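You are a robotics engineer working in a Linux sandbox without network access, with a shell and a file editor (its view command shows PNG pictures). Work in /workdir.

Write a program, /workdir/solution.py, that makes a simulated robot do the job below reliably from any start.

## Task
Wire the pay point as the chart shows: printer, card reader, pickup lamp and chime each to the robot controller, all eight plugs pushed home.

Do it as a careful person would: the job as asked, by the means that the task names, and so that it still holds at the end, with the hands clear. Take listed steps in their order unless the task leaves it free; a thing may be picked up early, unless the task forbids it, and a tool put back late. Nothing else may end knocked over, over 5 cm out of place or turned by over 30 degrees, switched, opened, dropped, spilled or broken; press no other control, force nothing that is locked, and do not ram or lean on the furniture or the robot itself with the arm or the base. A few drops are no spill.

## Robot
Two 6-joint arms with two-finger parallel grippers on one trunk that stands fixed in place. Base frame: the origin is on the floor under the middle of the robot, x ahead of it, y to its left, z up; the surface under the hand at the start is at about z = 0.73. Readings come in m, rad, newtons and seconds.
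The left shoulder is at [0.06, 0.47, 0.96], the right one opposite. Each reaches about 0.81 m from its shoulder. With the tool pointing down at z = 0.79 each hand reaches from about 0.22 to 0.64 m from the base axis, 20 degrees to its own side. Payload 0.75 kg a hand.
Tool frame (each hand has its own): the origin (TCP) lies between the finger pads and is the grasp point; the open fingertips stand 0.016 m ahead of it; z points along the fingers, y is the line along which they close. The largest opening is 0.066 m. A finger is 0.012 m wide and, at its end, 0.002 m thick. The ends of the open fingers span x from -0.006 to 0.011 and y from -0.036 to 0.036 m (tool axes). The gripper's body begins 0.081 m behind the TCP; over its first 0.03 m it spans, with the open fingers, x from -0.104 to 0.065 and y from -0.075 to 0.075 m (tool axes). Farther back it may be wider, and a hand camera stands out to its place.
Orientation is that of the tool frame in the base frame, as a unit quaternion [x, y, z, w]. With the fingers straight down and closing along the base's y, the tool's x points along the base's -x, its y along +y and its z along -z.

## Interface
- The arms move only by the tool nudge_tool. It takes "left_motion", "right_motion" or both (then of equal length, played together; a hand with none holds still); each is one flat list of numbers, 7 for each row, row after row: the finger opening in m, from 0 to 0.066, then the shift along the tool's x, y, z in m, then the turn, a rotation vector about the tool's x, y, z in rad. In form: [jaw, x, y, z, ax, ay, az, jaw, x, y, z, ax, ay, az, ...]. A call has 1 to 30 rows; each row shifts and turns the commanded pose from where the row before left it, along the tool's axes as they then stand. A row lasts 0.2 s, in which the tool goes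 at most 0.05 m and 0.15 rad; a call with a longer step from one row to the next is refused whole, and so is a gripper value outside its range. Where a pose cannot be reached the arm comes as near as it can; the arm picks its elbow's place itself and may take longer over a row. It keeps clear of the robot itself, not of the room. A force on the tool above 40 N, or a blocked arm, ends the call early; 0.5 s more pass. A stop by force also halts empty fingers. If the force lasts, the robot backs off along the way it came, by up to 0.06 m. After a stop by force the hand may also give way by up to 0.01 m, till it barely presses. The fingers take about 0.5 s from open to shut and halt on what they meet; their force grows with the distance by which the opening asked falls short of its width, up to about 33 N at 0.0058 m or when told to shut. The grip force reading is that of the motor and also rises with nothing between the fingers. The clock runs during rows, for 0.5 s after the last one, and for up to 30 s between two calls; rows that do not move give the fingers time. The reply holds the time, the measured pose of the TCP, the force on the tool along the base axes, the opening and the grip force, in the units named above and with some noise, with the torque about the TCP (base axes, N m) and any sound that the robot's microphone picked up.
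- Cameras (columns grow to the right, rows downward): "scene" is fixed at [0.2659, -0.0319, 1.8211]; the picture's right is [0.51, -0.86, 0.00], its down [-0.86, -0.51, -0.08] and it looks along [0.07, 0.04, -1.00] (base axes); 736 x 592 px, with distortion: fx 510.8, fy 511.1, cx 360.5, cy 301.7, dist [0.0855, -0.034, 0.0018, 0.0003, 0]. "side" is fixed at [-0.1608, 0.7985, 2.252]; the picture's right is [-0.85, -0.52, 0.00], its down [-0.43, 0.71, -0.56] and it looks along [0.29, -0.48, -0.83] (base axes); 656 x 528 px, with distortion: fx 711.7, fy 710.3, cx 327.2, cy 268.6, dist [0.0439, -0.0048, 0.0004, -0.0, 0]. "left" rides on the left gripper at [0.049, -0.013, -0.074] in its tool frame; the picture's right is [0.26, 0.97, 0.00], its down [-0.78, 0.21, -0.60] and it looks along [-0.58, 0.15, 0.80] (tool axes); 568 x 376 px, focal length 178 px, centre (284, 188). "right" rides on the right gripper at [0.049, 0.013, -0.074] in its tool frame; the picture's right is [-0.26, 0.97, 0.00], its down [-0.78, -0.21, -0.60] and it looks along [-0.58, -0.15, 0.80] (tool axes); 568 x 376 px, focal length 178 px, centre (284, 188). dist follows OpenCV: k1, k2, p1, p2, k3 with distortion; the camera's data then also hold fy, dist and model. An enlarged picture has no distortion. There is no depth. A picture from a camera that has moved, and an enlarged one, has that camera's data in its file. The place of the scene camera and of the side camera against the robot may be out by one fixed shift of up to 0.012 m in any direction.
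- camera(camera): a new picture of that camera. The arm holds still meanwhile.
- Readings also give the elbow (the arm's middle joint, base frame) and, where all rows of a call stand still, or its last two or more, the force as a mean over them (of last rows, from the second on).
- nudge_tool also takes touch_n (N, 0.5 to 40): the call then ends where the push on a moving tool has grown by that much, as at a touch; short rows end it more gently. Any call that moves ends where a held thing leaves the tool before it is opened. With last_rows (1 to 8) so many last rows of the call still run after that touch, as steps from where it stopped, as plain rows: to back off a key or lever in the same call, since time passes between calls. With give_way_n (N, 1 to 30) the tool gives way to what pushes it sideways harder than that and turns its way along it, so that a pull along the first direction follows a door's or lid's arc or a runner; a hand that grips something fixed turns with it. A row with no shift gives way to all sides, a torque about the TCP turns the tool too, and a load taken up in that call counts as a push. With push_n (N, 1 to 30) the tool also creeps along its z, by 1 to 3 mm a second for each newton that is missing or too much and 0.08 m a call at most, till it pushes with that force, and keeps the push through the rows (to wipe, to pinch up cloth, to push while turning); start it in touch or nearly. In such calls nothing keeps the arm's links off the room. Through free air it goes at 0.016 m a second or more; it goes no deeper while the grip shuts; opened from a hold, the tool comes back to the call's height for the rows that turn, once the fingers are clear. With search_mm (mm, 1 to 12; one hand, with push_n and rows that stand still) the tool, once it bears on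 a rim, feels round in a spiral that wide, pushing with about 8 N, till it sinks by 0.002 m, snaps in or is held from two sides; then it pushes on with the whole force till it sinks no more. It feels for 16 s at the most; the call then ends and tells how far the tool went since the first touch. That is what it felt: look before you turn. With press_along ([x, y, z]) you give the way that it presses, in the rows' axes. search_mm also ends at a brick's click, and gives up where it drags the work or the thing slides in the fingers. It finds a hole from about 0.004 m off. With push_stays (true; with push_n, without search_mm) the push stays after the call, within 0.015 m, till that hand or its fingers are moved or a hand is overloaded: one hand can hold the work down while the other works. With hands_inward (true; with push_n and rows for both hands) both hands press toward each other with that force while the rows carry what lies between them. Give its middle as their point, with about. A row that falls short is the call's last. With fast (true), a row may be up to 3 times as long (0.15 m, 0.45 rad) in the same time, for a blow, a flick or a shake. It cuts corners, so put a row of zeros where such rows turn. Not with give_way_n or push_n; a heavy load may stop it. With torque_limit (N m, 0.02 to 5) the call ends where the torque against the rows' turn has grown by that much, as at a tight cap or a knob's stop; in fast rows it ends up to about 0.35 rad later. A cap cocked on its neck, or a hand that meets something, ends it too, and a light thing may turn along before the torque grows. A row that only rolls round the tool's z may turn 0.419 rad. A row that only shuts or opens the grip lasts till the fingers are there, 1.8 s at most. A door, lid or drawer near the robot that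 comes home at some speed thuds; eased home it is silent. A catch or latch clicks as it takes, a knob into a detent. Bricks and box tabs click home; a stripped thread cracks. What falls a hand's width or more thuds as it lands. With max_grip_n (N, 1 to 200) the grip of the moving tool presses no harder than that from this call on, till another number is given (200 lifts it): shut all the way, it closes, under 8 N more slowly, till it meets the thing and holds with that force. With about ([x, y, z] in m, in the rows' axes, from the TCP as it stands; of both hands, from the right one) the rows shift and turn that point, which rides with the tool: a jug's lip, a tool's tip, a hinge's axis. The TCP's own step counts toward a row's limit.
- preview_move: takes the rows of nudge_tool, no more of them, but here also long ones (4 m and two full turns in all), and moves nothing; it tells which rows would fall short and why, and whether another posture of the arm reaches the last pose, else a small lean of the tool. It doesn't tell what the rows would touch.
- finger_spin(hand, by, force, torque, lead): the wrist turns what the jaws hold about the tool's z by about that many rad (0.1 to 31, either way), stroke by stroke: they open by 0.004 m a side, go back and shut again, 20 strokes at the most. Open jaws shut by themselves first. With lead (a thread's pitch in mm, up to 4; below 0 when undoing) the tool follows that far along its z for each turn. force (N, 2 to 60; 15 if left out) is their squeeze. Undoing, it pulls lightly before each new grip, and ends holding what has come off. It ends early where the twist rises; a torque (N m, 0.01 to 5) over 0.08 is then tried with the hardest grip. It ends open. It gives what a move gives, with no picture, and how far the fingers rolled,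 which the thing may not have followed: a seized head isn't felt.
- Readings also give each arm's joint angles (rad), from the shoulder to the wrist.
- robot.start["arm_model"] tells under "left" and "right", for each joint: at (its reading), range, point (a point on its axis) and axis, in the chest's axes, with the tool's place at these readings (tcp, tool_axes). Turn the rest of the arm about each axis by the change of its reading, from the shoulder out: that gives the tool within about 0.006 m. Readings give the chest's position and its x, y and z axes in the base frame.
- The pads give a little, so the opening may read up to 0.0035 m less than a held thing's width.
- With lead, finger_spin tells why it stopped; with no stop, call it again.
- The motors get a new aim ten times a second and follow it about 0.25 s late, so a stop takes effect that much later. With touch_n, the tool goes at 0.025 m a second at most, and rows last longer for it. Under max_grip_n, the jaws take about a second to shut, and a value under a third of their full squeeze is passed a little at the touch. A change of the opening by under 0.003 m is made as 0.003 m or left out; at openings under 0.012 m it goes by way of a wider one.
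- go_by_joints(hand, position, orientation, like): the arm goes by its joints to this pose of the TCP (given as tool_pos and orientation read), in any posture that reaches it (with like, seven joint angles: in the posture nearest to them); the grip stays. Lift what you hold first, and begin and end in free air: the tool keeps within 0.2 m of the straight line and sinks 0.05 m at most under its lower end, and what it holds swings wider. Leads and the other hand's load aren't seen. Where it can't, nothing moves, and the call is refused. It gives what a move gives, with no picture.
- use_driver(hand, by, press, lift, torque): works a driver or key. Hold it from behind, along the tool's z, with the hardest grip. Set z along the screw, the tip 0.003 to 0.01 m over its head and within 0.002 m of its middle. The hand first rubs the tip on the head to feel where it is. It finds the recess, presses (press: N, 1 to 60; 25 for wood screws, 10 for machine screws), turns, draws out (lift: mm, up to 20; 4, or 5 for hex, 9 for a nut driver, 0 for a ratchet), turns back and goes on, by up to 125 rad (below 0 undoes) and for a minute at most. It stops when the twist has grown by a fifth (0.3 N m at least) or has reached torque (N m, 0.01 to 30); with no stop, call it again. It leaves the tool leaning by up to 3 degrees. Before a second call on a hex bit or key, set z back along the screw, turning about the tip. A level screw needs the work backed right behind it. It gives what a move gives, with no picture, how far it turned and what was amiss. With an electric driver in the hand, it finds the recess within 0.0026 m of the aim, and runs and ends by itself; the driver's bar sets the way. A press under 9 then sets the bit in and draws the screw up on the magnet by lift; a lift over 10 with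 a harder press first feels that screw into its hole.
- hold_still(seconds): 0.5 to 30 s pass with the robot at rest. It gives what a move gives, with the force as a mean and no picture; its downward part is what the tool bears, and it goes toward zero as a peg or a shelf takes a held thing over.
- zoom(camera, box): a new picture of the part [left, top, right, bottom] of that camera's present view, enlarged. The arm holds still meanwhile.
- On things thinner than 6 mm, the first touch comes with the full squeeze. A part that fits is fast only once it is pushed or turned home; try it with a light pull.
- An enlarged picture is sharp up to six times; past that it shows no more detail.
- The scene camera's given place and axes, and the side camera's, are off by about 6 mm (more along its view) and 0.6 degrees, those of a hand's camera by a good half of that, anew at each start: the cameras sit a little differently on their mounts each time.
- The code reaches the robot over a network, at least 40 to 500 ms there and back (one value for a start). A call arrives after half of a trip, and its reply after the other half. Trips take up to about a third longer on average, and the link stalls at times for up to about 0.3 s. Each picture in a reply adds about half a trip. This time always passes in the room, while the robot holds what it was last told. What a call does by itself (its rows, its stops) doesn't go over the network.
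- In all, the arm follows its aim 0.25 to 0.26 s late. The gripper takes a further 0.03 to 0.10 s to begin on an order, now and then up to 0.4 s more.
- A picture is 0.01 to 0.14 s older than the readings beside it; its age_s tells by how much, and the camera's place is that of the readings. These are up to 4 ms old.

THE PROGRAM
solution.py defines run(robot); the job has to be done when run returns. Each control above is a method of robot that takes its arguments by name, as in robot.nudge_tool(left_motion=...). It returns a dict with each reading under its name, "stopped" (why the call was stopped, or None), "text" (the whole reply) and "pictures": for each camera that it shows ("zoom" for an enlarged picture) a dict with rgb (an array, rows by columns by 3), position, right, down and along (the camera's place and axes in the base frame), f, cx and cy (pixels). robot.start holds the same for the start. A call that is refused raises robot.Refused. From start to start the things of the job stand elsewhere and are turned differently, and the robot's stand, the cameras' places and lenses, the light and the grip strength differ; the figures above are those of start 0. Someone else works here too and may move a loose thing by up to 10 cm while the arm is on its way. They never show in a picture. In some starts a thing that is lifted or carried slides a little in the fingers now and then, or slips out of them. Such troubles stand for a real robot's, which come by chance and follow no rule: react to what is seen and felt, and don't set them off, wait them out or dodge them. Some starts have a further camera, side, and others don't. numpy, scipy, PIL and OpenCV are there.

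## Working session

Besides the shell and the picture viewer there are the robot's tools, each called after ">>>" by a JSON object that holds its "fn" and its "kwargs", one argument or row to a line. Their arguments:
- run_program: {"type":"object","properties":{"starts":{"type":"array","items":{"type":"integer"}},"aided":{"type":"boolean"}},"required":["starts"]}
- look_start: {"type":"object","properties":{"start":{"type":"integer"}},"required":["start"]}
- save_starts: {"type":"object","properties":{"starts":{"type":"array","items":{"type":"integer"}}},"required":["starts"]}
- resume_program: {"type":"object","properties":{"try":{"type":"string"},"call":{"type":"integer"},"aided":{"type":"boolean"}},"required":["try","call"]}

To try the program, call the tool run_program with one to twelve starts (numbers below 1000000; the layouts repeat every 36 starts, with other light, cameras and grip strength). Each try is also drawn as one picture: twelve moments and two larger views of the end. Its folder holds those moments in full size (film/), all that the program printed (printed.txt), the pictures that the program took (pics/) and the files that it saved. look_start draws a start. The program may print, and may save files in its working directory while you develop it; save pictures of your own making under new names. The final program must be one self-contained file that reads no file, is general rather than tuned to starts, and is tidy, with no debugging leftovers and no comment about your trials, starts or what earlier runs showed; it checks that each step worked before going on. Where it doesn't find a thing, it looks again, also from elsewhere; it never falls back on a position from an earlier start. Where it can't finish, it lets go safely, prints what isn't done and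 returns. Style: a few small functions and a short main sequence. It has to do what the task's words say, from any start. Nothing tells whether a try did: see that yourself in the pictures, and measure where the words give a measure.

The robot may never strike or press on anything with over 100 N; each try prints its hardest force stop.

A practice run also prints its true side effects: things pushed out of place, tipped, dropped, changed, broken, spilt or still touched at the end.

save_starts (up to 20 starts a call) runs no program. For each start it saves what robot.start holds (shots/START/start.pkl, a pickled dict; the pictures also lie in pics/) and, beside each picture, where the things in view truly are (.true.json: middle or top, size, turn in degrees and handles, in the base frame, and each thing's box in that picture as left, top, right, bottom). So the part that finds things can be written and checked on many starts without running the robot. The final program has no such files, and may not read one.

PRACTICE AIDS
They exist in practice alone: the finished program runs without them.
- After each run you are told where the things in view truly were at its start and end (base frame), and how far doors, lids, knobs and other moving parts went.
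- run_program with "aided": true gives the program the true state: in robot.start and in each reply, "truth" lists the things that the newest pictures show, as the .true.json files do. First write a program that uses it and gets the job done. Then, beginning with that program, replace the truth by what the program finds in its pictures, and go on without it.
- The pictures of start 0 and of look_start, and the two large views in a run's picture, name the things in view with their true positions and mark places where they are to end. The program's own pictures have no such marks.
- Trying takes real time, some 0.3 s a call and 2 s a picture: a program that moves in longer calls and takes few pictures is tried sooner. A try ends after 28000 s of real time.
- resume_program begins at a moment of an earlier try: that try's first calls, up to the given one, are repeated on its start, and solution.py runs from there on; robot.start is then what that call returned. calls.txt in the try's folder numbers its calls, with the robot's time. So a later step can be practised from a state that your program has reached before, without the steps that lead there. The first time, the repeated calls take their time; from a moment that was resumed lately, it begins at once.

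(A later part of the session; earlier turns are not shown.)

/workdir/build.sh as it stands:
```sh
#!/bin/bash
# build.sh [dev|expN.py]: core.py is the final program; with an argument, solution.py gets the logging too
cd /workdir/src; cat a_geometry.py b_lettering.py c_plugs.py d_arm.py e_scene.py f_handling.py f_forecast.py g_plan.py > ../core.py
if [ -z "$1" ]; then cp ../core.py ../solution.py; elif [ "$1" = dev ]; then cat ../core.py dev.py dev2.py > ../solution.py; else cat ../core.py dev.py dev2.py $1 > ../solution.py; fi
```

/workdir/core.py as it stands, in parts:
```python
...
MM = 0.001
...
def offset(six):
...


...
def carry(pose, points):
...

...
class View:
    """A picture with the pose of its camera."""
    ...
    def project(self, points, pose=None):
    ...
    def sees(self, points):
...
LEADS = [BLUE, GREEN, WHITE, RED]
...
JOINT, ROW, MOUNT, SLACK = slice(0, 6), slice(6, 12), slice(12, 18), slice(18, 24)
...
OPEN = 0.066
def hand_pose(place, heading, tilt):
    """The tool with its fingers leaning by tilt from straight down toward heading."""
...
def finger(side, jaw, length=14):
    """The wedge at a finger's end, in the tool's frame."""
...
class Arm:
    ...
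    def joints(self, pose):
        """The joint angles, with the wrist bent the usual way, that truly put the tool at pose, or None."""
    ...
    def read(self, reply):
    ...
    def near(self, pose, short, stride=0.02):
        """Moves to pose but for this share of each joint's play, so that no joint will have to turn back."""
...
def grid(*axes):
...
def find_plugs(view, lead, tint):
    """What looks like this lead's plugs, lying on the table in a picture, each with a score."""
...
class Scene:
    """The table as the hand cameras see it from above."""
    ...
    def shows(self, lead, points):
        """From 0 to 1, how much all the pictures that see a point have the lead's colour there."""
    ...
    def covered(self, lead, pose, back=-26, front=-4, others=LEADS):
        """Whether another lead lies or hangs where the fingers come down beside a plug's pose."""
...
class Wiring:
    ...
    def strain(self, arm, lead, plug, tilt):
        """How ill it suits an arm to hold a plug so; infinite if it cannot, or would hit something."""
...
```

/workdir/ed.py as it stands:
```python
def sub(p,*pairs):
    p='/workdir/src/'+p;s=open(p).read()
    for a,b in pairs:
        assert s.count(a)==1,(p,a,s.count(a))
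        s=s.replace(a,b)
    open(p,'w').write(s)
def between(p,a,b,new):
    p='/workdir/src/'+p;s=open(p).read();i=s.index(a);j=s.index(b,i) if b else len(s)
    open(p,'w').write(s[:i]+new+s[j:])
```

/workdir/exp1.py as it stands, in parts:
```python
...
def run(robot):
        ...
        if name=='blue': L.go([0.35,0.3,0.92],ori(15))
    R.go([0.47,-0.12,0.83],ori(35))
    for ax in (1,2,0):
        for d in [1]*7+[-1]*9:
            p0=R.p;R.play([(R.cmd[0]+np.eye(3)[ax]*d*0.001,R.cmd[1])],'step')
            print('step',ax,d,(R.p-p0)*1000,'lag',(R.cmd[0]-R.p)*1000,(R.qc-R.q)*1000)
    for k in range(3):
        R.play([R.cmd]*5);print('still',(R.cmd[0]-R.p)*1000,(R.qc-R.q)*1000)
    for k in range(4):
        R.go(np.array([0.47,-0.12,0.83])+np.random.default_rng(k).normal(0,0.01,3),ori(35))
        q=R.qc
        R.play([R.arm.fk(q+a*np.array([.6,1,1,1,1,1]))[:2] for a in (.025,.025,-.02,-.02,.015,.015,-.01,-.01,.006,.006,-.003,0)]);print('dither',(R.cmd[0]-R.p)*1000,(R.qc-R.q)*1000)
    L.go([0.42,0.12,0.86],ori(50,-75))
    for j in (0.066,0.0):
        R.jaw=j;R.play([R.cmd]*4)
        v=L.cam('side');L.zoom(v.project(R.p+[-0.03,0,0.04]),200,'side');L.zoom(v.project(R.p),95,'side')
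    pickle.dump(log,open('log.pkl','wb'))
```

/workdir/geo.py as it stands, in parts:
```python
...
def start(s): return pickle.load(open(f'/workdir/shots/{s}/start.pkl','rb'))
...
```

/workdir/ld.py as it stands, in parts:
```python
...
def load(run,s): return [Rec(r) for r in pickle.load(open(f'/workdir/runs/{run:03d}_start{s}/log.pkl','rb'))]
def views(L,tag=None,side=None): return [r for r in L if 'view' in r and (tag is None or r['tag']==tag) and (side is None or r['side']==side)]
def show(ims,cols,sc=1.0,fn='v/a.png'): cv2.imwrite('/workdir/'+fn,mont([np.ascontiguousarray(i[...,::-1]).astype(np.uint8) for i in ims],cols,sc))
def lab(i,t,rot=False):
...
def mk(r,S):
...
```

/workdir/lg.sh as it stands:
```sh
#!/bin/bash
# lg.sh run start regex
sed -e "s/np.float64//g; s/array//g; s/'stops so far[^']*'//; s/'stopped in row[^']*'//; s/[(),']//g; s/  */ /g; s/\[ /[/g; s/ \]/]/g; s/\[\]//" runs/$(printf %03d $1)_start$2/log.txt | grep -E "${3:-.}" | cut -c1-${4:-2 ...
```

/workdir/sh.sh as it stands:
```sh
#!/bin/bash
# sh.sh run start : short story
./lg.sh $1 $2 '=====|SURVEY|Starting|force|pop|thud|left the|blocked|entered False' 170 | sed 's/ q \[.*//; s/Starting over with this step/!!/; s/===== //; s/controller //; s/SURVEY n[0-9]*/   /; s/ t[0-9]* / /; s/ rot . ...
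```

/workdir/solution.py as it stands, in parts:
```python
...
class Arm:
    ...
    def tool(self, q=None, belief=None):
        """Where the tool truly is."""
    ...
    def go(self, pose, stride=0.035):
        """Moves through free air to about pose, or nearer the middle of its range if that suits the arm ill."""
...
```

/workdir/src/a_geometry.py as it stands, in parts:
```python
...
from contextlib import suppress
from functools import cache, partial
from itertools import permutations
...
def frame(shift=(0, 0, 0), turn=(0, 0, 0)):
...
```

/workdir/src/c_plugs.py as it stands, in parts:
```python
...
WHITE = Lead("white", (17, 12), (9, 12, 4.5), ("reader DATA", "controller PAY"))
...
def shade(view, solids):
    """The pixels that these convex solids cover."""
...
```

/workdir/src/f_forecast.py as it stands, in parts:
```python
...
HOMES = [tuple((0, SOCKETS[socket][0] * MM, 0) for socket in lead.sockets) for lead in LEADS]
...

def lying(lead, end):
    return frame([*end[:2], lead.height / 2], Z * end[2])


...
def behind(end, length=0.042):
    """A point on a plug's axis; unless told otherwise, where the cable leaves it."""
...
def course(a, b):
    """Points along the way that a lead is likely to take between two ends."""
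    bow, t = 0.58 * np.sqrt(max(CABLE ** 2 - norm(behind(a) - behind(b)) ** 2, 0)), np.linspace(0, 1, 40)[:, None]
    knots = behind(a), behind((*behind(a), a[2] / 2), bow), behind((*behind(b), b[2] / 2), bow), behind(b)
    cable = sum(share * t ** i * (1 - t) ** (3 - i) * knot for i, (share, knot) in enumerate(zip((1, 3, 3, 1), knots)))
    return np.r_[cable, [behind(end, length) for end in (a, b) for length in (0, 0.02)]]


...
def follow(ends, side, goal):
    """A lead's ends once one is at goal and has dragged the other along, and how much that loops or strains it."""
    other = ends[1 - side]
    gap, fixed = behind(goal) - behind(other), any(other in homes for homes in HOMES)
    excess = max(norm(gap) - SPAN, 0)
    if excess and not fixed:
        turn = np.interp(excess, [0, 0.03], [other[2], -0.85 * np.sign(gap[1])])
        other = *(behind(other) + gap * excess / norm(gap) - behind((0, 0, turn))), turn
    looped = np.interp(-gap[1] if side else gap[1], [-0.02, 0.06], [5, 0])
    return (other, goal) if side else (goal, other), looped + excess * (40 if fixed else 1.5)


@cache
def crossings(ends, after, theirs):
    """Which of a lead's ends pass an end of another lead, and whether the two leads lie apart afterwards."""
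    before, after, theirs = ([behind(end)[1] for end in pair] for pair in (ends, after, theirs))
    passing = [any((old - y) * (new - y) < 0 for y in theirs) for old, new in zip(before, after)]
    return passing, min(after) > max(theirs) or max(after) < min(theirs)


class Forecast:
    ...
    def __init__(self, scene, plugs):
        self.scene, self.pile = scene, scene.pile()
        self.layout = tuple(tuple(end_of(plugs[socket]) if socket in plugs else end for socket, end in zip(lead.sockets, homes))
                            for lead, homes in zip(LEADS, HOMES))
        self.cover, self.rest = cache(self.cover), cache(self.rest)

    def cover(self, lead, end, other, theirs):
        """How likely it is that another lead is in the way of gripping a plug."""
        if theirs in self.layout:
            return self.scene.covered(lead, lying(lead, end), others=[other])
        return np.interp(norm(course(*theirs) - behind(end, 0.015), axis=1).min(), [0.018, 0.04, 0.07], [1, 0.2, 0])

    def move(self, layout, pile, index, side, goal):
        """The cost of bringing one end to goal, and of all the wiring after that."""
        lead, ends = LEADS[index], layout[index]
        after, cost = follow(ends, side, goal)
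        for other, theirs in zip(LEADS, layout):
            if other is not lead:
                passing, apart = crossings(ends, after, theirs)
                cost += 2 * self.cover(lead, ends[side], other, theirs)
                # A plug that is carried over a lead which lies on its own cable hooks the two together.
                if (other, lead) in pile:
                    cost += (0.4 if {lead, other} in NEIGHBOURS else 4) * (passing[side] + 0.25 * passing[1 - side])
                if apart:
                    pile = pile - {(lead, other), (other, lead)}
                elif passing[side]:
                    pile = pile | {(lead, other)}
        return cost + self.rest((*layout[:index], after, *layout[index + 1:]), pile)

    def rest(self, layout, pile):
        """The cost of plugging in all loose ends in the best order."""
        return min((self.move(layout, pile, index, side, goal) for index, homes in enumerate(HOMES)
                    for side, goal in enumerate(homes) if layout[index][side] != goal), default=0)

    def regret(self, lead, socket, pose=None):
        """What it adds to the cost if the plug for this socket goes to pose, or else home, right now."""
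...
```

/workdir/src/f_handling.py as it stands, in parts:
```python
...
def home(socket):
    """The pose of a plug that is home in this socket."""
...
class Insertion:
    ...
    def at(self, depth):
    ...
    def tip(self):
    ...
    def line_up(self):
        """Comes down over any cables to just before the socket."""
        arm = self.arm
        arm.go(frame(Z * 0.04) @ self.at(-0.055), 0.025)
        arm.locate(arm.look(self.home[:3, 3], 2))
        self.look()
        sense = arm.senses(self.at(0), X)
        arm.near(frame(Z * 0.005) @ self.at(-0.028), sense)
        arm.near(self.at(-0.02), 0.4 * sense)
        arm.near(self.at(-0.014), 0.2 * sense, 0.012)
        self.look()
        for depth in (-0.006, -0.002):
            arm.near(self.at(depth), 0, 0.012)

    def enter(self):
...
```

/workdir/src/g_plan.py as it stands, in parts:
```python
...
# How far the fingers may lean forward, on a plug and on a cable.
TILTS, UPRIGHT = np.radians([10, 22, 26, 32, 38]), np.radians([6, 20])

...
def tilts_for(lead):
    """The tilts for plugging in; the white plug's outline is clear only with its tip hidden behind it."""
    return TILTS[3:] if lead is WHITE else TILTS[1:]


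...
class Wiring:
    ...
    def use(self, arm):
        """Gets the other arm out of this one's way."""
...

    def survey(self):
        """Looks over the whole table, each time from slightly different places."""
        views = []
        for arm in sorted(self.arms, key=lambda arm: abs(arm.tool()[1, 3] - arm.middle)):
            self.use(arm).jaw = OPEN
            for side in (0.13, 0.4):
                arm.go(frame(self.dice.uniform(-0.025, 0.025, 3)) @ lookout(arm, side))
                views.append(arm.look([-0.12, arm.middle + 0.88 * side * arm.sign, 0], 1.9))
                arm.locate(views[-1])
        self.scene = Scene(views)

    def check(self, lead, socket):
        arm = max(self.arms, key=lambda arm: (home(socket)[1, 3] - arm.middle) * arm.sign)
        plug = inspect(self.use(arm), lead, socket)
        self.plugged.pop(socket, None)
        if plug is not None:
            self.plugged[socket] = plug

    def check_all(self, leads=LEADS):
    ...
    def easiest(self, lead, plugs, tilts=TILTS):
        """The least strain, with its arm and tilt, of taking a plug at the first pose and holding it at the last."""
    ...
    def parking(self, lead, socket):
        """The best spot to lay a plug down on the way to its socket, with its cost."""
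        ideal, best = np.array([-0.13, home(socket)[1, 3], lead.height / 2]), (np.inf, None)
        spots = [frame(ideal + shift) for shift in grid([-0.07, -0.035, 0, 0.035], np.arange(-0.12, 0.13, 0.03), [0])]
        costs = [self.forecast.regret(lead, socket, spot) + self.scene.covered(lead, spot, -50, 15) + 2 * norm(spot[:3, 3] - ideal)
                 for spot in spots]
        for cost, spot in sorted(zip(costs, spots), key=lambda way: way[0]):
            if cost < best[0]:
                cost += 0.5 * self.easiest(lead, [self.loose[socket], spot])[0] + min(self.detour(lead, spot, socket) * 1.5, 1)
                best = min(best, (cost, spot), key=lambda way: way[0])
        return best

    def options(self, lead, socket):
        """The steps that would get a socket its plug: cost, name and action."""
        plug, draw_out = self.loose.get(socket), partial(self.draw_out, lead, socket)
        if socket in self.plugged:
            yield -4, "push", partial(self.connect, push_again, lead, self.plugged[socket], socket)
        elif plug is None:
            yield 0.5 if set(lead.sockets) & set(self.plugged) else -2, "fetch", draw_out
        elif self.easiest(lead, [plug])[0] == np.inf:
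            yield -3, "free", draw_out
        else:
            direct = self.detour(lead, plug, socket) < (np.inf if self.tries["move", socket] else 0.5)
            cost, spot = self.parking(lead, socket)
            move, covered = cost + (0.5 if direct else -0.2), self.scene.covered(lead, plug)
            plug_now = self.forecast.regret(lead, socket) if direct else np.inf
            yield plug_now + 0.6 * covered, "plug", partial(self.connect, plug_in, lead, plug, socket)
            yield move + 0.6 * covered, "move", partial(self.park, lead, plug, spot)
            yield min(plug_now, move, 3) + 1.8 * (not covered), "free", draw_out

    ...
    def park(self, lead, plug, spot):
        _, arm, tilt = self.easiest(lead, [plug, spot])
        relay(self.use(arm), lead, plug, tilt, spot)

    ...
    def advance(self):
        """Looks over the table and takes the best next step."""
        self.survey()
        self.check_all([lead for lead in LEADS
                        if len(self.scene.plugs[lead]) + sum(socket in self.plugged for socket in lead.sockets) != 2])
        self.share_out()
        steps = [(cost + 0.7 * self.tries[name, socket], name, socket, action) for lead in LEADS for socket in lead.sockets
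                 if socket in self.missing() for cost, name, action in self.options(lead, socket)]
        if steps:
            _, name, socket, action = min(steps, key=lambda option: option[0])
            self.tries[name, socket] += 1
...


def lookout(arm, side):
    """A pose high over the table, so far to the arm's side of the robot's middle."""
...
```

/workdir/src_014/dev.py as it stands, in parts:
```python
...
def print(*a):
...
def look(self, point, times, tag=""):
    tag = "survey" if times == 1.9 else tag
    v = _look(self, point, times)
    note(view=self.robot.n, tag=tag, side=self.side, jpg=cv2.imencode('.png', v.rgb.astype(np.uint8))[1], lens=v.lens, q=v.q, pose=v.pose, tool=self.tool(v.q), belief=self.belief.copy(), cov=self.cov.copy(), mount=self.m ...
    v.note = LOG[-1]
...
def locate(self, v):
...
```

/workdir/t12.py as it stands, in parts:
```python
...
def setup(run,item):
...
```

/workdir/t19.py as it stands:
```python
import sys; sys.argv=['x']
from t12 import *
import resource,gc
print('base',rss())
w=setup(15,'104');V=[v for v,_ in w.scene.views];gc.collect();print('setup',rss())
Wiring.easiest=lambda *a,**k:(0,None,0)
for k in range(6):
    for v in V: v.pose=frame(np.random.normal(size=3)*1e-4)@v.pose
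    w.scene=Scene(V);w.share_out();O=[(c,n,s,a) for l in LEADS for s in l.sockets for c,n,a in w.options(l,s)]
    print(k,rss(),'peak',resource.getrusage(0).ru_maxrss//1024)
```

```bash
cd /workdir && python - <<'E'
from ed import *
sub('a_geometry.py',("from functools import cache, partial","from functools import lru_cache, partial"))
p='/workdir/src/f_forecast.py';s=open(p).read().replace('@cache','@lru_cache(4096)');open(p,'w').write(s)
sub('f_forecast.py',('''    return np.r_[cable, [behind(end, length) for end in (a, b) for length in (0, 0.02)]]
''','''    return np.r_[[behind(a, 0), behind(a, 0.02)], cable, [behind(b, 0.02), behind(b, 0)]]
'''),
('''def crossings(ends, after, theirs):
    """Which of a lead's ends pass an end of another lead, and whether the two leads lie apart afterwards."""
    before, after, theirs = ([behind(end)[1] for end in pair] for pair in (ends, after, theirs))
    passing = [any((old - y) * (new - y) < 0 for y in theirs) for old, new in zip(before, after)]
    return passing, min(after) > max(theirs) or max(after) < min(theirs)
''','''def meeting(ends, after, theirs):
    """As a lead moves: which of its ends pass another lead's, how many of those its bend sweeps, and whether they part."""
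    bends = [np.float32([(1, pair[0][1]), *course(*pair), (1, pair[1][1])]) for pair in (ends, after)]
    within = [[cv2.pointPolygonTest(bend, behind(end, 0.015), False) > 0 for bend in bends] for end in theirs if not is_home(end)]
    before, after, theirs = ([behind(end)[1] for end in pair] for pair in (ends, after, theirs))
    passing = [any((old - y) * (new - y) < 0 for y in theirs) for old, new in zip(before, after)]
    return passing, within.count([True, False]), min(after) > max(theirs) or max(after) < min(theirs)
'''),
('''def lying(lead, end):''','''def is_home(end):
    return any(end in homes for homes in HOMES)


def lying(lead, end):'''),
("any(other in homes for homes in HOMES)\n    excess","is_home(other)\n    excess"),
("        self.cover, self.rest = cache(self.cover), cache(self.rest)\n","        self.covers, self.rests = {}, {}\n"),
('''        if theirs in self.layout:
            return self.scene.covered(lead, lying(lead, end), others=[other])
        return np.interp(norm(course(*theirs) - behind(end, 0.015), axis=1).min(), [0.018, 0.04, 0.07], [1, 0.2, 0])
''','''        if (lead, end, theirs) not in self.covers:
            gap = norm(course(*theirs) - behind(end, 0.015), axis=1).min()
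            self.covers[lead, end, theirs] = (self.scene.covered(lead, lying(lead, end), others=[other]) if theirs in self.layout
                                              else np.interp(gap, [0.018, 0.04, 0.07], [1, 0.2, 0]))
        return self.covers[lead, end, theirs]
'''),
("passing, apart = crossings(ends, after, theirs)","passing, swept, apart = meeting(ends, after, theirs)"),
("cost += 2 * self.cover(lead, ends[side], other, theirs)","cost += 2 * self.cover(lead, ends[side], other, theirs) + 0.7 * swept"),
('''        return min((self.move(layout, pile, index, side, goal) for index, homes in enumerate(HOMES)
                    for side, goal in enumerate(homes) if layout[index][side] != goal), default=0)
''','''        if (layout, pile) not in self.rests:
            self.rests[layout, pile] = min((self.move(layout, pile, index, side, goal) for index, homes in enumerate(HOMES)
                                            for side, goal in enumerate(homes) if layout[index][side] != goal), default=0)
        return self.rests[layout, pile]
'''))
sub('g_plan.py',("np.radians([10, 22, 26, 32, 38])","np.radians([10, 16, 22, 26, 32, 38])"),("TILTS[3:] if lead is WHITE else TILTS[1:]","TILTS[4:] if lead is WHITE else TILTS[2:]"),
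('''        ideal, best = np.array([-0.13, home(socket)[1, 3], lead.height / 2]), (np.inf, None)
        spots = [frame(ideal + shift) for shift in grid([-0.07, -0.035, 0, 0.035], np.arange(-0.12, 0.13, 0.03), [0])]
        costs = [self.forecast.regret(lead, socket, spot) + self.scene.covered(lead, spot, -50, 15) + 2 * norm(spot[:3, 3] - ideal)
                 for spot in spots]
''','''        plug, ideal, best = self.loose[socket], np.array([-0.13, home(socket)[1, 3], lead.height / 2]), (np.inf, None)
        places = ideal + grid([-0.07, -0.035, 0, 0.035], np.arange(-0.12, 0.13, 0.03), [0])
        spots = [frame(place) for place in places if norm(place - plug[:3, 3]) > 0.05]
        costs = [self.forecast.regret(lead, socket, spot) + 3 * self.scene.covered(lead, spot, -50, 15) + 2 * norm(spot[:3, 3] - ideal)
                 for spot in spots]
'''),("self.easiest(lead, [self.loose[socket], spot])","self.easiest(lead, [plug, spot])"),
('''        views = []
        for arm in sorted(''','''        views, self.scene, self.forecast = [], None, None
        for arm in sorted('''))
sub('f_handling.py',('''        for depth in (-0.006, -0.002):
            arm.near(self.at(depth), 0, 0.012)
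''','''        for depth in (-0.006, -0.0025):
            arm.near(self.at(depth), 0, 0.012)
        if norm(self.tip()[1:]) > 0.0006:
            arm.near(self.at(-0.0015), 0, 0.012)
'''))
E
./build.sh dev; python t19.py | tail -2; python t12.py 14 63,58,37,56,66:2,68:1,57:3,43:2; python t12.py 15 104:2,79:2,77,72,95:2
```

```text
4 244 peak 301
5 244 peak 301
63 16.4s g>b r>g | gL wL bL(1.2) bR wR(0.5) rL(0.4) gR(0.4) rR | plug SOUND 0.00; plug DATA 0.00; move SOUND 0.59; move DATA 0.63;      plug_in right (-70 -37 2) controller SOUND 22
58 14.5s g>b w>b | bR rR gR(0.3) gL wR rL(0.8) wL(0.8) bL(0.2) | move LAMP -0.30; move DATA -0.13; plug NET 0.00; plug POWER 0.00;      relay right (-77 -139 -10) (-200 -116 0) 10
37 16.8s g>b | bR gR(0.2) rL(1.2) gL(1.0) wR(0.2) wL bL(0.6) rR(1.7) | move LAMP -1.92; move POWER -0.66; free LAMP -0.12; move IN -0.05;      relay right (-146 -152 13) (-200 -26 0) 10
56 15.2s g>b | rL(0.1) rR gR(1.5) gL(2.0) bR(0.2) wR(0.3) bL(0.4) wL(1.9) | move LAMP -1.71; move IN -0.80; move DATA -0.74; move SOUND -0.57;      relay right (-124 -169 3) (-200 -116 0) 10
66:2 13.4s b>g | bR(0.7) rL(0.2) rR gR(0.9) gL(2.0) wR(0.2) wL bL(2.4) | move LAMP -2.32; move NETp -1.59; move DATA -0.63; free LAMP -0.52;      relay right (-95 -240 25) (-200 -116 0) 10
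68:1 12.1s g>b | gL wR(0.1) wL bL(2.1) bR(2.0) rL(0.4) rR(0.7) gR(2.4) | move IN -2.46; move LAMP -1.88; move POWER -1.87; move PAY -1.69;      relay right (-98 -196 -9) (-200 -197 0) 10
57:3 12.4s g>b r>b r>g | gL(0.7) bL(0.2) bR wR(0.7) wL(2.0) rL(0.8) gR(0.4) rR(0.7) | move PAY -1.77; move DATA -1.34; move NETp -0.78; move IN -0.03;      relay left (-39 244 -15) (-200 86 0) 10
43:2 18.2s g>b | gR(0.1) gL(0.7) wR(0.1) wL bL(0.6) bR(2.0) rL(0.8) rR(1.9) | move POWER -1.42; move DATA -1.13; move LAMP -1.12; move NET -0.87;      relay right (-76 -387 1) (-200 -281 0) 10
104:2 12.0s g>b | gL wR(0.1) wL bL(2.1) bR(2.0) rL(0.4) gR(0.5) rR(1.8) | move LAMP -1.83; move PAY -1.69; move IN -1.61; move POWER -1.00;      relay right (-110 -245 10) (-200 -116 0) 10
79:2 17.1s g>b | gR(0.1) gL(0.7) wR(0.1) wL bL(0.6) bR(2.0) rL(0.9) rR(1.9) | move POWER -1.39; move LAMP -1.12; move DATA -1.12; move NET -0.84;      relay right (-78 -387 0) (-200 -281 0) 10
77 12.2s r>g w>b | bR gL wR(0.8) bL(0.4) rL(0.5) gR(0.4) wL(2.0) rR | move DATA -1.10; move PAY -0.72; move NETp -0.51; plug NET 0.00;      relay left (-128 294 -3) (-200 221 0) 10
72 13.1s r>g | wR(0.2) bR(0.4) rL(0.1) wL(2.0) rR(0.7) gL(0.3) gR(0.3) | fetch NETp -2.00; move PAY -1.34; move LAMP -1.16; move POWER 0.24;      tug right (-198 18 140) [-0.04  0.    0.  ]
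95:2 12.8s g>b | gL(0.7) bL(0.2) bR wR(0.7) wL(2.0) rL(0.1) rR gR(1.6) | move PAY -2.01; move DATA -1.17; move NETp -0.88; move IN -0.61;      relay left (-39 249 -10) (-200 86 0) 10
```

```bash
cd /workdir && ./sh.sh 15 72 130 | head -4; cat > t21.py <<'E'
# t21.py run start:survey colour : detections in the four survey pictures
from ld import *
import core as S,sys
from core import *
ims=[]
for item in sys.argv[2:]:
    s,k,c=item.split(':');lead=[l for l in LEADS if l.colour==c][0]
    R=views(load(int(sys.argv[1]),int(s)),'survey')[4*int(k):4*int(k)+4];V=[mk(r,S) for r in R];sc=Scene(V)
    for r,(v,m) in zip(R,sc.views):
        i=r['rgb'].copy()
        for score,P in find_plugs(v,lead,m[lead]):
            print(item,r['view'],r.get('ok'),'%.2f'%score,P[:2,3]*1000,sc.shows(lead,carry(P,grid(np.arange(-27,0,3),[0],[0])*MM)).mean().round(2))
        ims.append(lab(i,(s,r['view']),1))
show(ims,4,0.66)
E
python t21.py 15 72:0:blue 102:1:green
```

```text
    b:-73 200 14 g:-18 -237 8-42 -74 10 w:-21 424 -36-122 292 -38 r:-88 -375 21-148 -221 21
tug n27 L -198 18 140 [-0.04 0. 0.]
    b:-71 27 15-73 200 19 g:-18 -237 10-42 -74 7 w:-122 292 -37-21 424 -36 r:-89 -375 22-149 -221 21
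relay n51 L white -122 292 -37 -165 86 0 tilt 10
72:0:blue 21 True 1.95 [-73.27 200.55] 1.0
72:0:blue 25 True 1.87 [-72.74 199.9 ] 1.0
72:0:blue 27 True 1.94 [-73.   200.88] 1.0
102:1:green 46 True 1.96 [-94.83 -94.44] 1.0
102:1:green 48 True 1.94 [-94.69 -94.9 ] 1.0
102:1:green 50 True 1.96 [-94.3  -93.91] 1.0
```

View /workdir/v/a.png

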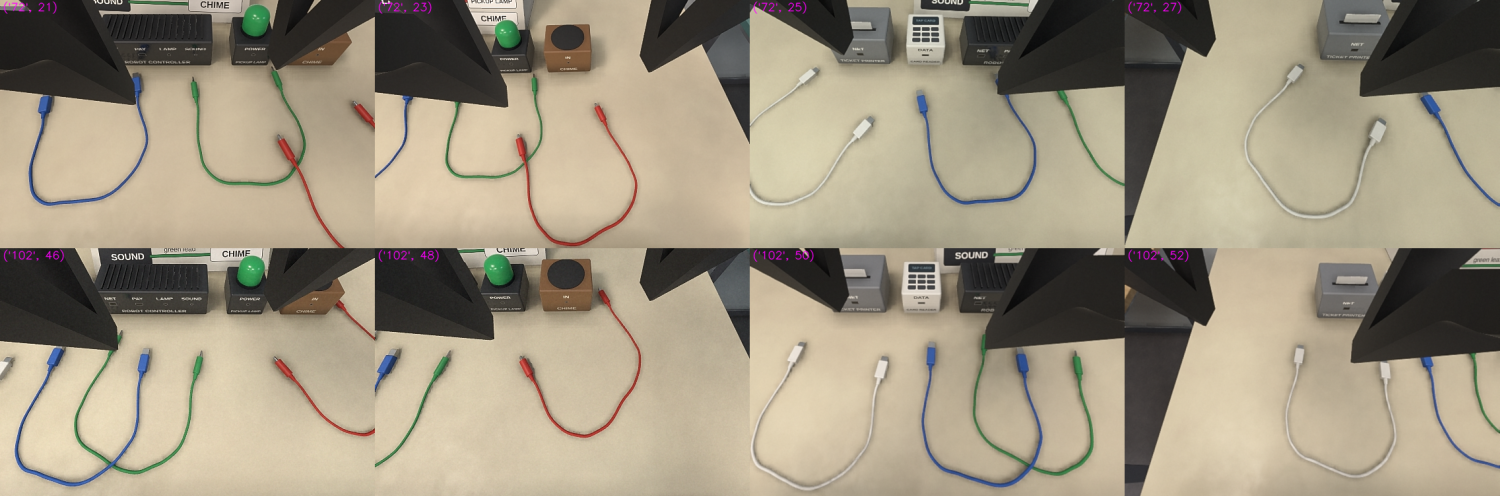

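```bash
cd /workdir && cat > t22.py <<'E'
import sys; sys.argv=['x']
from t12 import *
pts=grid(np.arange(-260,-9,10),np.arange(-480,481,10),[7])*MM
ring=np.array([[0,0,0],[.025,0,0],[-.035,0,0],[0,.016,0],[0,-.016,0],[.02,.014,0],[.02,-.014,0]])
W=[setup(15,s) for s in('72','102','104')]
def trial(sides,x=-0.2,tilt=0.03,jit=0.025):
    dice=np.random.default_rng(1);miss=[];strain=[]
    for w in W:
        v=w.scene.views[0][0]
        for _ in range(5):
            seen=np.zeros(len(pts),bool)
            for a in w.arms:
                whole=View(a.robot.start['pictures'][a.side]);size=np.array([568,376])
                for side in sides:
                    pose=frame(dice.uniform(-jit,jit,3))@hand_pose([x,a.middle+side*a.sign,0.35],-0.25*a.sign,tilt)
                    q=a.joints(pose);strain.append(q if q is not None else np.full(6,np.nan))
                    eye=pose@offset(a.belief[MOUNT])@a.mount;half=size/1.9/2
                    mid=np.clip(whole.project([-0.12,a.middle+0.88*side*a.sign,0],eye),half,size-half)
                    v.pose=eye;v.lens=np.array([[1.9,0,-(mid-half)[0]*1.9],[0,1.9,-(mid-half)[1]*1.9],[0,0,1]])@whole.lens
                    hid=shade(v,[carry(pose,finger(s,OPEN+.001,75)) for s in(-1,1)])
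                    P_=pts[:,None]+ring;px=v.project(P_).clip(0,size-1).astype(int)
                    seen|=(v.sees(P_)&(hid[px[...,1],px[...,0]]==0)).all(1)
            miss.append(~seen)
    m=np.mean(miss,0);bad=pts[m>0.1]
    print(sides,x,tilt,'miss %.2f%%'%(100*m.mean()),'bad y',np.unique((bad[:,1]*20).round())*50,'x',(bad[:,0].min()*1000).round() if len(bad) else '', 'q2 q4 min',np.min(strain,0)[[2,4]])
trial((.13,.4));trial((.06,.4));trial((.06,.36));trial((.13,.4),-0.17);trial((.08,.38),-0.18);trial((.13,.4),-0.2,0.13);trial((.08,.4),-0.2,0.1);trial((.08,.4),-0.2,0.16)
E
python t22.py
```

```text
(0.13, 0.4) -0.2 0.03 miss 3.42% bad y [-500. -450. -400. -350. -300. -250. -200. -150. -100.  -50.    0.   50.  100.  150.  200.  250.  300.  350.  400.  450.  500.] x -260.0 q2 q4 min [0.88 1.53]
(0.06, 0.4) -0.2 0.03 miss 3.90% bad y [-500. -450. -400. -350. -300. -250. -200. -150. -100.  -50.    0.   50.  100.  150.  200.  250.  300.  350.  400.  450.  500.] x -260.0 q2 q4 min [nan nan]
(0.06, 0.36) -0.2 0.03 miss 3.52% bad y [-500. -450. -400. -350. -300. -250. -200. -150. -100.  -50.    0.   50.  100.  150.  200.  250.  300.  350.  400.  450.  500.] x -260.0 q2 q4 min [nan nan]
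(0.13, 0.4) -0.17 0.03 miss 8.66% bad y [-500. -450. -400. -350. -300. -250. -200. -150. -100.  -50.   -0.   50.  100.  150.  200.  250.  300.  350.  400.  450.  500.] x -260.0 q2 q4 min [0.7  1.53]
(0.08, 0.38) -0.18 0.03 miss 6.89% bad y [-500. -450. -400. -350. -300. -250. -200. -150. -100.  -50.   -0.   50.  100.  150.  200.  250.  300.  350.  400.  450.  500.] x -260.0 q2 q4 min [nan nan]
(0.13, 0.4) -0.2 0.13 miss 9.12% bad y [-500. -450. -400. -350. -300. -250. -200. -150. -100.  -50.    0.   50.  100.  150.  200.  250.  300.  350.  400.  450.  500.] x -260.0 q2 q4 min [1.01 1.42]
(0.08, 0.4) -0.2 0.1 miss 7.14% bad y [-500. -450. -400. -350. -300. -250. -200. -150. -100.  -50.    0.   50.  100.  150.  200.  250.  300.  350.  400.  450.  500.] x -260.0 q2 q4 min [0.6  1.45]
(0.08, 0.4) -0.2 0.16 miss 11.27% bad y [-500. -450. -400. -350. -300. -250. -200. -150. -100.  -50.    0.   50.  100.  150.  200.  250.  300.  350.  400.  450.  500.] x -260.0 q2 q4 min [0.72 1.39]
```

```bash
cd /workdir && python - <<'E'
s=open('t22.py').read()
s=s[:s.index("    m=np.mean")]+'''    m=np.mean(miss,0)
    print(sides,x,tilt,Z_,'miss front %.2f%% mid %.2f%% rear %.2f%%'%tuple(100*m[(pts[:,0]>=a)&(pts[:,0]<b)].mean() for a,b in((-.065,0),(-.215,-.065),(-1,-.215))),'q2 q4 min',np.nanmin(strain,0)[[2,4]],np.isnan(strain).any(1).mean().round(2))
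for Z_ in(1.9,1.7):
  for sides in((.13,.4),(.1,.4),(.08,.38),(.1,.4,.24)):
    for x in(-0.2,-0.18): trial(sides,x)
'''
s=s.replace('1.9/2','Z_/2').replace('[[1.9,0,-(mid-half)[0]*1.9],[0,1.9,-(mid-half)[1]*1.9]','[[Z_,0,-(mid-half)[0]*Z_],[0,Z_,-(mid-half)[1]*Z_]').replace('range(5)','range(4)')
open('t22.py','w').write(s)
E
python t22.py
```

```text
(0.13, 0.4) -0.2 0.03 1.9 miss front 0.73% mid 0.17% rear 15.19% q2 q4 min [0.88 1.54] 0.0
(0.13, 0.4) -0.18 0.03 1.9 miss front 0.67% mid 0.07% rear 34.30% q2 q4 min [0.77 1.54] 0.0
(0.1, 0.4) -0.2 0.03 1.9 miss front 1.20% mid 0.00% rear 15.34% q2 q4 min [0.66 1.54] 0.0
(0.1, 0.4) -0.18 0.03 1.9 miss front 0.39% mid 0.00% rear 34.42% q2 q4 min [0.47 1.54] 0.0
(0.08, 0.38) -0.2 0.03 1.9 miss front 1.33% mid 0.00% rear 15.02% q2 q4 min [0.4  1.54] 0.0
(0.08, 0.38) -0.18 0.03 1.9 miss front 0.39% mid 0.00% rear 34.09% q2 q4 min [0.36 1.54] 0.02
(0.1, 0.4, 0.24) -0.2 0.03 1.9 miss front 0.00% mid 0.00% rear 11.55% q2 q4 min [0.66 1.53] 0.0
(0.1, 0.4, 0.24) -0.18 0.03 1.9 miss front 0.00% mid 0.00% rear 30.41% q2 q4 min [0.49 1.53] 0.0
(0.13, 0.4) -0.2 0.03 1.7 miss front 0.77% mid 0.07% rear 1.60% q2 q4 min [0.88 1.54] 0.0
(0.13, 0.4) -0.18 0.03 1.7 miss front 0.57% mid 0.01% rear 10.81% q2 q4 min [0.77 1.54] 0.0
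(0.1, 0.4) -0.2 0.03 1.7 miss front 1.16% mid 0.00% rear 1.65% q2 q4 min [0.66 1.54] 0.0
(0.1, 0.4) -0.18 0.03 1.7 miss front 0.37% mid 0.00% rear 11.37% q2 q4 min [0.47 1.54] 0.0
(0.08, 0.38) -0.2 0.03 1.7 miss front 1.33% mid 0.00% rear 1.53% q2 q4 min [0.4  1.54] 0.0
(0.08, 0.38) -0.18 0.03 1.7 miss front 0.37% mid 0.00% rear 11.39% q2 q4 min [0.36 1.54] 0.02
(0.1, 0.4, 0.24) -0.2 0.03 1.7 miss front 0.00% mid 0.00% rear 0.41% q2 q4 min [0.66 1.53] 0.0
(0.1, 0.4, 0.24) -0.18 0.03 1.7 miss front 0.00% mid 0.00% rear 8.44% q2 q4 min [0.49 1.53] 0.0
```

```bash
cd /workdir && python - <<'E'
from ed import *
between('g_plan.py','    def survey(self):','    def check(self','''    def overlook(self, sides):
        """Pictures of the table from both hands, each time from slightly different places."""
        for arm in sorted(self.arms, key=lambda arm: abs(arm.tool()[1, 3] - arm.middle)):
            self.use(arm).jaw = OPEN
            for side in sides:
                arm.go(frame(self.dice.uniform(-0.025, 0.025, 3)) @ lookout(arm, side))
                view = arm.look([-0.12, arm.middle + 0.88 * side * arm.sign, 0], 1.8)
                arm.locate(view)
                yield view

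    def miscounted(self):
        return [lead for lead in LEADS if len(self.scene.plugs[lead]) + len(self.plugged.keys() & lead.sockets) != 2]

    def survey(self):
        """Finds the plugs; where they do not add up, looks at the sockets and at the table again from elsewhere."""
        self.scene = self.forecast = None
        views = list(self.overlook([0.13, 0.4]))
        self.scene = Scene(views)
        self.check_all(self.miscounted())
        if self.miscounted():
            self.scene = Scene([*views, *self.overlook([0.25])])

''')
sub('g_plan.py',('''        self.check_all([lead for lead in LEADS
                        if len(self.scene.plugs[lead]) + sum(socket in self.plugged for socket in lead.sockets) != 2])
''',''),("0.5 if set(lead.sockets) & set(self.plugged) else -2","0.5 if self.plugged.keys() & lead.sockets else -2"))
sub('dev.py',('''tag = "survey" if times == 1.9 else tag''','''tag = ("again" if 0.19 < abs(point[1] - self.middle) < 0.25 else "survey") if times == 1.8 else tag'''),
("jpg=cv2.imencode('.png', v.rgb.astype(np.uint8))[1]","jpg=cv2.imencode('.jpg', v.rgb.astype(np.uint8), [cv2.IMWRITE_JPEG_QUALITY, 97, cv2.IMWRITE_JPEG_SAMPLING_FACTOR, cv2.IMWRITE_JPEG_SAMPLING_FACTOR_444])[1]"))
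E
./build.sh dev; python -c "
import solution,cv2,numpy as np
print(len(cv2.imencode('.jpg', np.zeros((9,9,3),np.uint8), [cv2.IMWRITE_JPEG_QUALITY, 97, cv2.IMWRITE_JPEG_SAMPLING_FACTOR, cv2.IMWRITE_JPEG_SAMPLING_FACTOR_444])[1]))"; rm -rf runs/015_start{99,88,93,94,73,92}/pics
```

```text
636
```

>>> {"fn": "run_program", "kwargs": {
  "starts": [135,124,129,130,109,128,115,111]
}}

```text
start 135: the program ran to its end; ended at 1142 s after 500 calls; force stops 0; side effects: none; picture: runs/016_start135/film.png
truly, at the start (base frame, m): blue lead middle [0.383, -0.031, 0.733]; blue plug middle [0.507, -0.095, 0.737], turned -82.0 degrees; blue plug middle [0.483, 0.068, 0.737], turned -82.0 degrees; white lead middle [0.341, 0.156, 0.733]; white plug middle [0.479, 0.143, 0.736], turned -59.0 degrees; white plug middle [0.393, 0.284, 0.736], turned -59.0 degrees; red lead middle [0.252, -0.152, 0.734]; red plug middle [0.39, -0.137, 0.736], turned -120.0 degrees; red plug middle [0.307, -0.278, 0.736], turned -120.0 degrees; green lead middle [0.347, -0.125, 0.733]; green plug middle [0.457, -0.038, 0.736], turned -87.0 degrees; green plug middle [0.465, -0.201, 0.736], turned -87.0 degrees
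truly, at the end (base frame, m): blue lead middle [0.423, 0.201, 0.752]; blue plug middle [0.526, 0.079, 0.773], turned -93.0 degrees; blue plug middle [0.526, 0.322, 0.772], turned -90.0 degrees; white lead middle [0.415, 0.114, 0.748]; white plug middle [0.524, 0.027, 0.772], turned -93.0 degrees; white plug middle [0.523, 0.19, 0.771], turned -91.0 degrees; red lead middle [0.416, -0.11, 0.75]; red plug middle [0.524, -0.027, 0.772], turned -88.0 degrees; red plug middle [0.524, -0.191, 0.773], turned -88.0 degrees; green lead middle [0.424, -0.195, 0.749]; green plug middle [0.527, -0.078, 0.772], turned -90.0 degrees; green plug middle [0.527, -0.315, 0.772], turned -90.0 degrees
All eight plugs are home. 9 steps 0 troubles

start 124: the program ran to its end; ended at 1483 s after 681 calls; force stops 2, the hardest at 41 N; side effects: none; picture: runs/016_start124/film.png
truly, at the start (base frame, m): blue lead middle [0.318, 0.027, 0.733]; blue plug middle [0.452, -0.015, 0.737], turned -72.0 degrees; blue plug middle [0.4, 0.141, 0.737], turned -72.0 degrees; white lead middle [0.397, 0.227, 0.733]; white plug middle [0.54, 0.198, 0.736], turned -61.0 degrees; white plug middle [0.461, 0.342, 0.736], turned -61.0 degrees; red lead middle [0.425, -0.188, 0.734]; red plug middle [0.565, -0.18, 0.736], turned -124.0 degrees; red plug middle [0.461, -0.332, 0.736], turned -133.0 degrees; green lead middle [0.379, -0.192, 0.733]; green plug middle [0.48, -0.095, 0.736], turned -82.0 degrees; green plug middle [0.503, -0.258, 0.736], turned -82.0 degrees
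truly, at the end (base frame, m): blue lead middle [0.424, 0.152, 0.748]; blue plug middle [0.526, 0.029, 0.772], turned -93.0 degrees; blue plug middle [0.526, 0.272, 0.772], turned -90.0 degrees; white lead middle [0.416, 0.072, 0.75]; white plug middle [0.524, -0.025, 0.772], turned -89.0 degrees; white plug middle [0.524, 0.141, 0.772], turned -92.0 degrees; red lead middle [0.416, -0.162, 0.748]; red plug middle [0.524, -0.076, 0.772], turned -90.0 degrees; red plug middle [0.525, -0.24, 0.772], turned -90.0 degrees; green lead middle [0.422, -0.246, 0.753]; green plug middle [0.527, -0.128, 0.772], turned -89.0 degrees; green plug middle [0.526, -0.365, 0.772], turned -90.0 degrees
All eight plugs are home. 16 steps 1 troubles

start 129: the program ran to its end; ended at 1194 s after 591 calls; force stops 0; side effects: none; picture: runs/016_start129/film.png
truly, at the start (base frame, m): blue lead middle [0.301, -0.016, 0.733]; blue plug middle [0.4, -0.121, 0.737], turned -99.0 degrees; blue plug middle [0.424, 0.048, 0.737], turned -99.0 degrees; white lead middle [0.41, 0.318, 0.733]; white plug middle [0.482, 0.2, 0.736], turned -112.0 degrees; white plug middle [0.544, 0.351, 0.736], turned -112.0 degrees; red lead middle [0.425, -0.208, 0.733]; red plug middle [0.562, -0.181, 0.736], turned -115.0 degrees; red plug middle [0.491, -0.329, 0.736], turned -116.0 degrees; green lead middle [0.334, -0.194, 0.734]; green plug middle [0.41, -0.071, 0.736], turned -64.0 degrees; green plug middle [0.467, -0.224, 0.736], turned -68.0 degrees
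truly, at the end (base frame, m): blue lead middle [0.424, 0.153, 0.749]; blue plug middle [0.525, 0.03, 0.773], turned -95.0 degrees; blue plug middle [0.526, 0.272, 0.772], turned -89.0 degrees; white lead middle [0.415, 0.067, 0.75]; white plug middle [0.524, -0.025, 0.772], turned -89.0 degrees; white plug middle [0.523, 0.142, 0.772], turned -95.0 degrees; red lead middle [0.416, -0.159, 0.747]; red plug middle [0.524, -0.076, 0.771], turned -89.0 degrees; red plug middle [0.525, -0.24, 0.772], turned -90.0 degrees; green lead middle [0.424, -0.244, 0.749]; green plug middle [0.527, -0.128, 0.772], turned -90.0 degrees; green plug middle [0.527, -0.365, 0.772], turned -90.0 degrees
All eight plugs are home. 14 steps 0 troubles

start 130: the program ran to its end; ended at 1140 s after 561 calls; force stops 1, the hardest at 40 N; side effects: none; picture: runs/016_start130/film.png
truly, at the start (base frame, m): blue lead middle [0.386, 0.195, 0.733]; blue plug middle [0.51, 0.13, 0.737], turned -82.0 degrees; blue plug middle [0.488, 0.292, 0.737], turned -82.0 degrees; white lead middle [0.374, 0.286, 0.734]; white plug middle [0.483, 0.2, 0.736], turned -94.0 degrees; white plug middle [0.49, 0.356, 0.736], turned -94.0 degrees; red lead middle [0.324, -0.146, 0.733]; red plug middle [0.449, -0.085, 0.736], turned -100.0 degrees; red plug middle [0.419, -0.247, 0.736], turned -100.0 degrees; green lead middle [0.274, 0.04, 0.733]; green plug middle [0.362, 0.152, 0.736], turned -73.0 degrees; green plug middle [0.405, -0.012, 0.736], turned -76.0 degrees
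truly, at the end (base frame, m): blue lead middle [0.425, 0.244, 0.747]; blue plug middle [0.526, 0.128, 0.772], turned -90.0 degrees; blue plug middle [0.527, 0.372, 0.772], turned -90.0 degrees; white lead middle [0.415, 0.158, 0.75]; white plug middle [0.524, 0.077, 0.772], turned -91.0 degrees; white plug middle [0.524, 0.24, 0.772], turned -90.0 degrees; red lead middle [0.416, -0.064, 0.748]; red plug middle [0.525, 0.024, 0.772], turned -90.0 degrees; red plug middle [0.524, -0.14, 0.772], turned -90.0 degrees; green lead middle [0.422, -0.14, 0.752]; green plug middle [0.527, -0.028, 0.772], turned -90.0 degrees; green plug middle [0.527, -0.265, 0.772], turned -90.0 degrees
All eight plugs are home. 12 steps 0 troubles

start 109: the program ran to its end; ended at 1228 s after 608 calls; force stops 0; side effects: none; picture: runs/016_start109/film.png
truly, at the start (base frame, m): blue lead middle [0.402, 0.011, 0.733]; blue plug middle [0.502, -0.075, 0.737], turned -93.0 degrees; blue plug middle [0.511, 0.089, 0.737], turned -93.0 degrees; white lead middle [0.355, 0.365, 0.733]; white plug middle [0.397, 0.233, 0.736], turned -126.0 degrees; white plug middle [0.494, 0.366, 0.736], turned -126.0 degrees; red lead middle [0.289, -0.31, 0.733]; red plug middle [0.379, -0.205, 0.736], turned -77.0 degrees; red plug middle [0.416, -0.365, 0.736], turned -77.0 degrees; green lead middle [0.29, -0.073, 0.733]; green plug middle [0.36, 0.049, 0.736], turned -66.0 degrees; green plug middle [0.428, -0.1, 0.736], turned -66.0 degrees; wiring chart middle [0.754, -0.133, 0.863], turned -86.0 degrees
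truly, at the end (base frame, m): blue lead middle [0.432, 0.148, 0.748]; blue plug middle [0.526, 0.029, 0.772], turned -93.0 degrees; blue plug middle [0.526, 0.272, 0.772], turned -91.0 degrees; white lead middle [0.416, 0.06, 0.751]; white plug middle [0.524, -0.024, 0.773], turned -90.0 degrees; white plug middle [0.524, 0.14, 0.772], turned -90.0 degrees; red lead middle [0.422, -0.191, 0.75]; red plug middle [0.524, -0.076, 0.772], turned -90.0 degrees; red plug middle [0.525, -0.24, 0.772], turned -90.0 degrees; green lead middle [0.426, -0.229, 0.752]; green plug middle [0.527, -0.128, 0.772], turned -90.0 degrees; green plug middle [0.527, -0.365, 0.772], turned -90.0 degrees
All eight plugs are home. 13 steps 0 troubles

start 128: the program ran to its end; ended at 1449 s after 683 calls; force stops 0; side effects: none; picture: runs/016_start128/film.png
truly, at the start (base frame, m): blue lead middle [0.356, 0.068, 0.733]; blue plug middle [0.462, -0.023, 0.737], turned -95.0 degrees; blue plug middle [0.476, 0.14, 0.737], turned -95.0 degrees; white lead middle [0.309, 0.257, 0.733]; white plug middle [0.438, 0.206, 0.736], turned -75.0 degrees; white plug middle [0.396, 0.364, 0.736], turned -75.0 degrees; red lead middle [0.294, -0.307, 0.733]; red plug middle [0.401, -0.219, 0.736], turned -87.0 degrees; red plug middle [0.41, -0.383, 0.736], turned -87.0 degrees; green lead middle [0.34, -0.045, 0.734]; green plug middle [0.465, 0.019, 0.736], turned -99.0 degrees; green plug middle [0.44, -0.143, 0.736], turned -99.0 degrees
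truly, at the end (base frame, m): blue lead middle [0.424, 0.151, 0.748]; blue plug middle [0.526, 0.029, 0.772], turned -93.0 degrees; blue plug middle [0.526, 0.272, 0.771], turned -90.0 degrees; white lead middle [0.415, 0.058, 0.749]; white plug middle [0.524, -0.024, 0.772], turned -90.0 degrees; white plug middle [0.524, 0.14, 0.771], turned -90.0 degrees; red lead middle [0.416, -0.163, 0.748]; red plug middle [0.524, -0.076, 0.771], turned -90.0 degrees; red plug middle [0.525, -0.24, 0.772], turned -90.0 degrees; green lead middle [0.422, -0.242, 0.753]; green plug middle [0.527, -0.128, 0.772], turned -89.0 degrees; green plug middle [0.526, -0.365, 0.772], turned -90.0 degrees
All eight plugs are home. 15 steps 1 troubles

start 115: the program ran to its end; ended at 1504 s after 657 calls; force stops 0; side effects: none; picture: runs/016_start115/film.png
truly, at the start (base frame, m): blue lead middle [0.372, -0.017, 0.733]; blue plug middle [0.486, -0.098, 0.737], turned -90.0 degrees; blue plug middle [0.486, 0.066, 0.737], turned -87.0 degrees; white lead middle [0.279, 0.321, 0.733]; white plug middle [0.324, 0.19, 0.736], turned -125.0 degrees; white plug middle [0.417, 0.324, 0.736], turned -125.0 degrees; red lead middle [0.434, -0.403, 0.733]; red plug middle [0.509, -0.287, 0.736], turned -69.0 degrees; red plug middle [0.568, -0.44, 0.736], turned -69.0 degrees; green lead middle [0.354, -0.07, 0.733]; green plug middle [0.459, 0.015, 0.736], turned -87.0 degrees; green plug middle [0.478, -0.147, 0.736], turned -89.0 degrees
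truly, at the end (base frame, m): blue lead middle [0.426, 0.146, 0.747]; blue plug middle [0.526, 0.028, 0.772], turned -90.0 degrees; blue plug middle [0.526, 0.272, 0.772], turned -90.0 degrees; white lead middle [0.416, 0.062, 0.749]; white plug middle [0.524, -0.024, 0.772], turned -90.0 degrees; white plug middle [0.523, 0.142, 0.772], turned -94.0 degrees; red lead middle [0.415, -0.159, 0.748]; red plug middle [0.525, -0.076, 0.772], turned -90.0 degrees; red plug middle [0.524, -0.24, 0.772], turned -90.0 degrees; green lead middle [0.423, -0.239, 0.748]; green plug middle [0.527, -0.128, 0.772], turned -89.0 degrees; green plug middle [0.527, -0.365, 0.772], turned -90.0 degrees
All eight plugs are home. 16 steps 0 troubles

start 111: the program ran to its end; ended at 2233 s after 887 calls; force stops 0; side effects: none; picture: runs/016_start111/film.png
truly, at the start (base frame, m): blue lead middle [0.364, 0.023, 0.733]; blue plug middle [0.49, -0.037, 0.737], turned -79.0 degrees; blue plug middle [0.461, 0.124, 0.737], turned -80.0 degrees; white lead middle [0.311, 0.278, 0.733]; white plug middle [0.433, 0.213, 0.736], turned -82.0 degrees; white plug middle [0.409, 0.376, 0.736], turned -82.0 degrees; red lead middle [0.48, -0.356, 0.733]; red plug middle [0.608, -0.299, 0.736], turned -99.0 degrees; red plug middle [0.572, -0.459, 0.736], turned -103.0 degrees; green lead middle [0.319, -0.182, 0.733]; green plug middle [0.434, -0.101, 0.736], turned -90.0 degrees; green plug middle [0.433, -0.265, 0.736], turned -90.0 degrees
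truly, at the end (base frame, m): blue lead middle [0.424, 0.153, 0.748]; blue plug middle [0.525, 0.03, 0.773], turned -94.0 degrees; blue plug middle [0.526, 0.272, 0.772], turned -90.0 degrees; white lead middle [0.416, 0.058, 0.749]; white plug middle [0.524, -0.025, 0.772], turned -88.0 degrees; white plug middle [0.524, 0.141, 0.772], turned -91.0 degrees; red lead middle [0.48, -0.356, 0.733]; red plug middle [0.608, -0.299, 0.736], turned -99.0 degrees; red plug middle [0.572, -0.459, 0.736], turned -103.0 degrees; green lead middle [0.424, -0.246, 0.749]; green plug middle [0.527, -0.128, 0.772], turned -90.0 degrees; green plug middle [0.527, -0.365, 0.772], turned -90.0 degrees
Not plugged in: controller LAMP, lamp POWER. 11 steps 29 troubles
```

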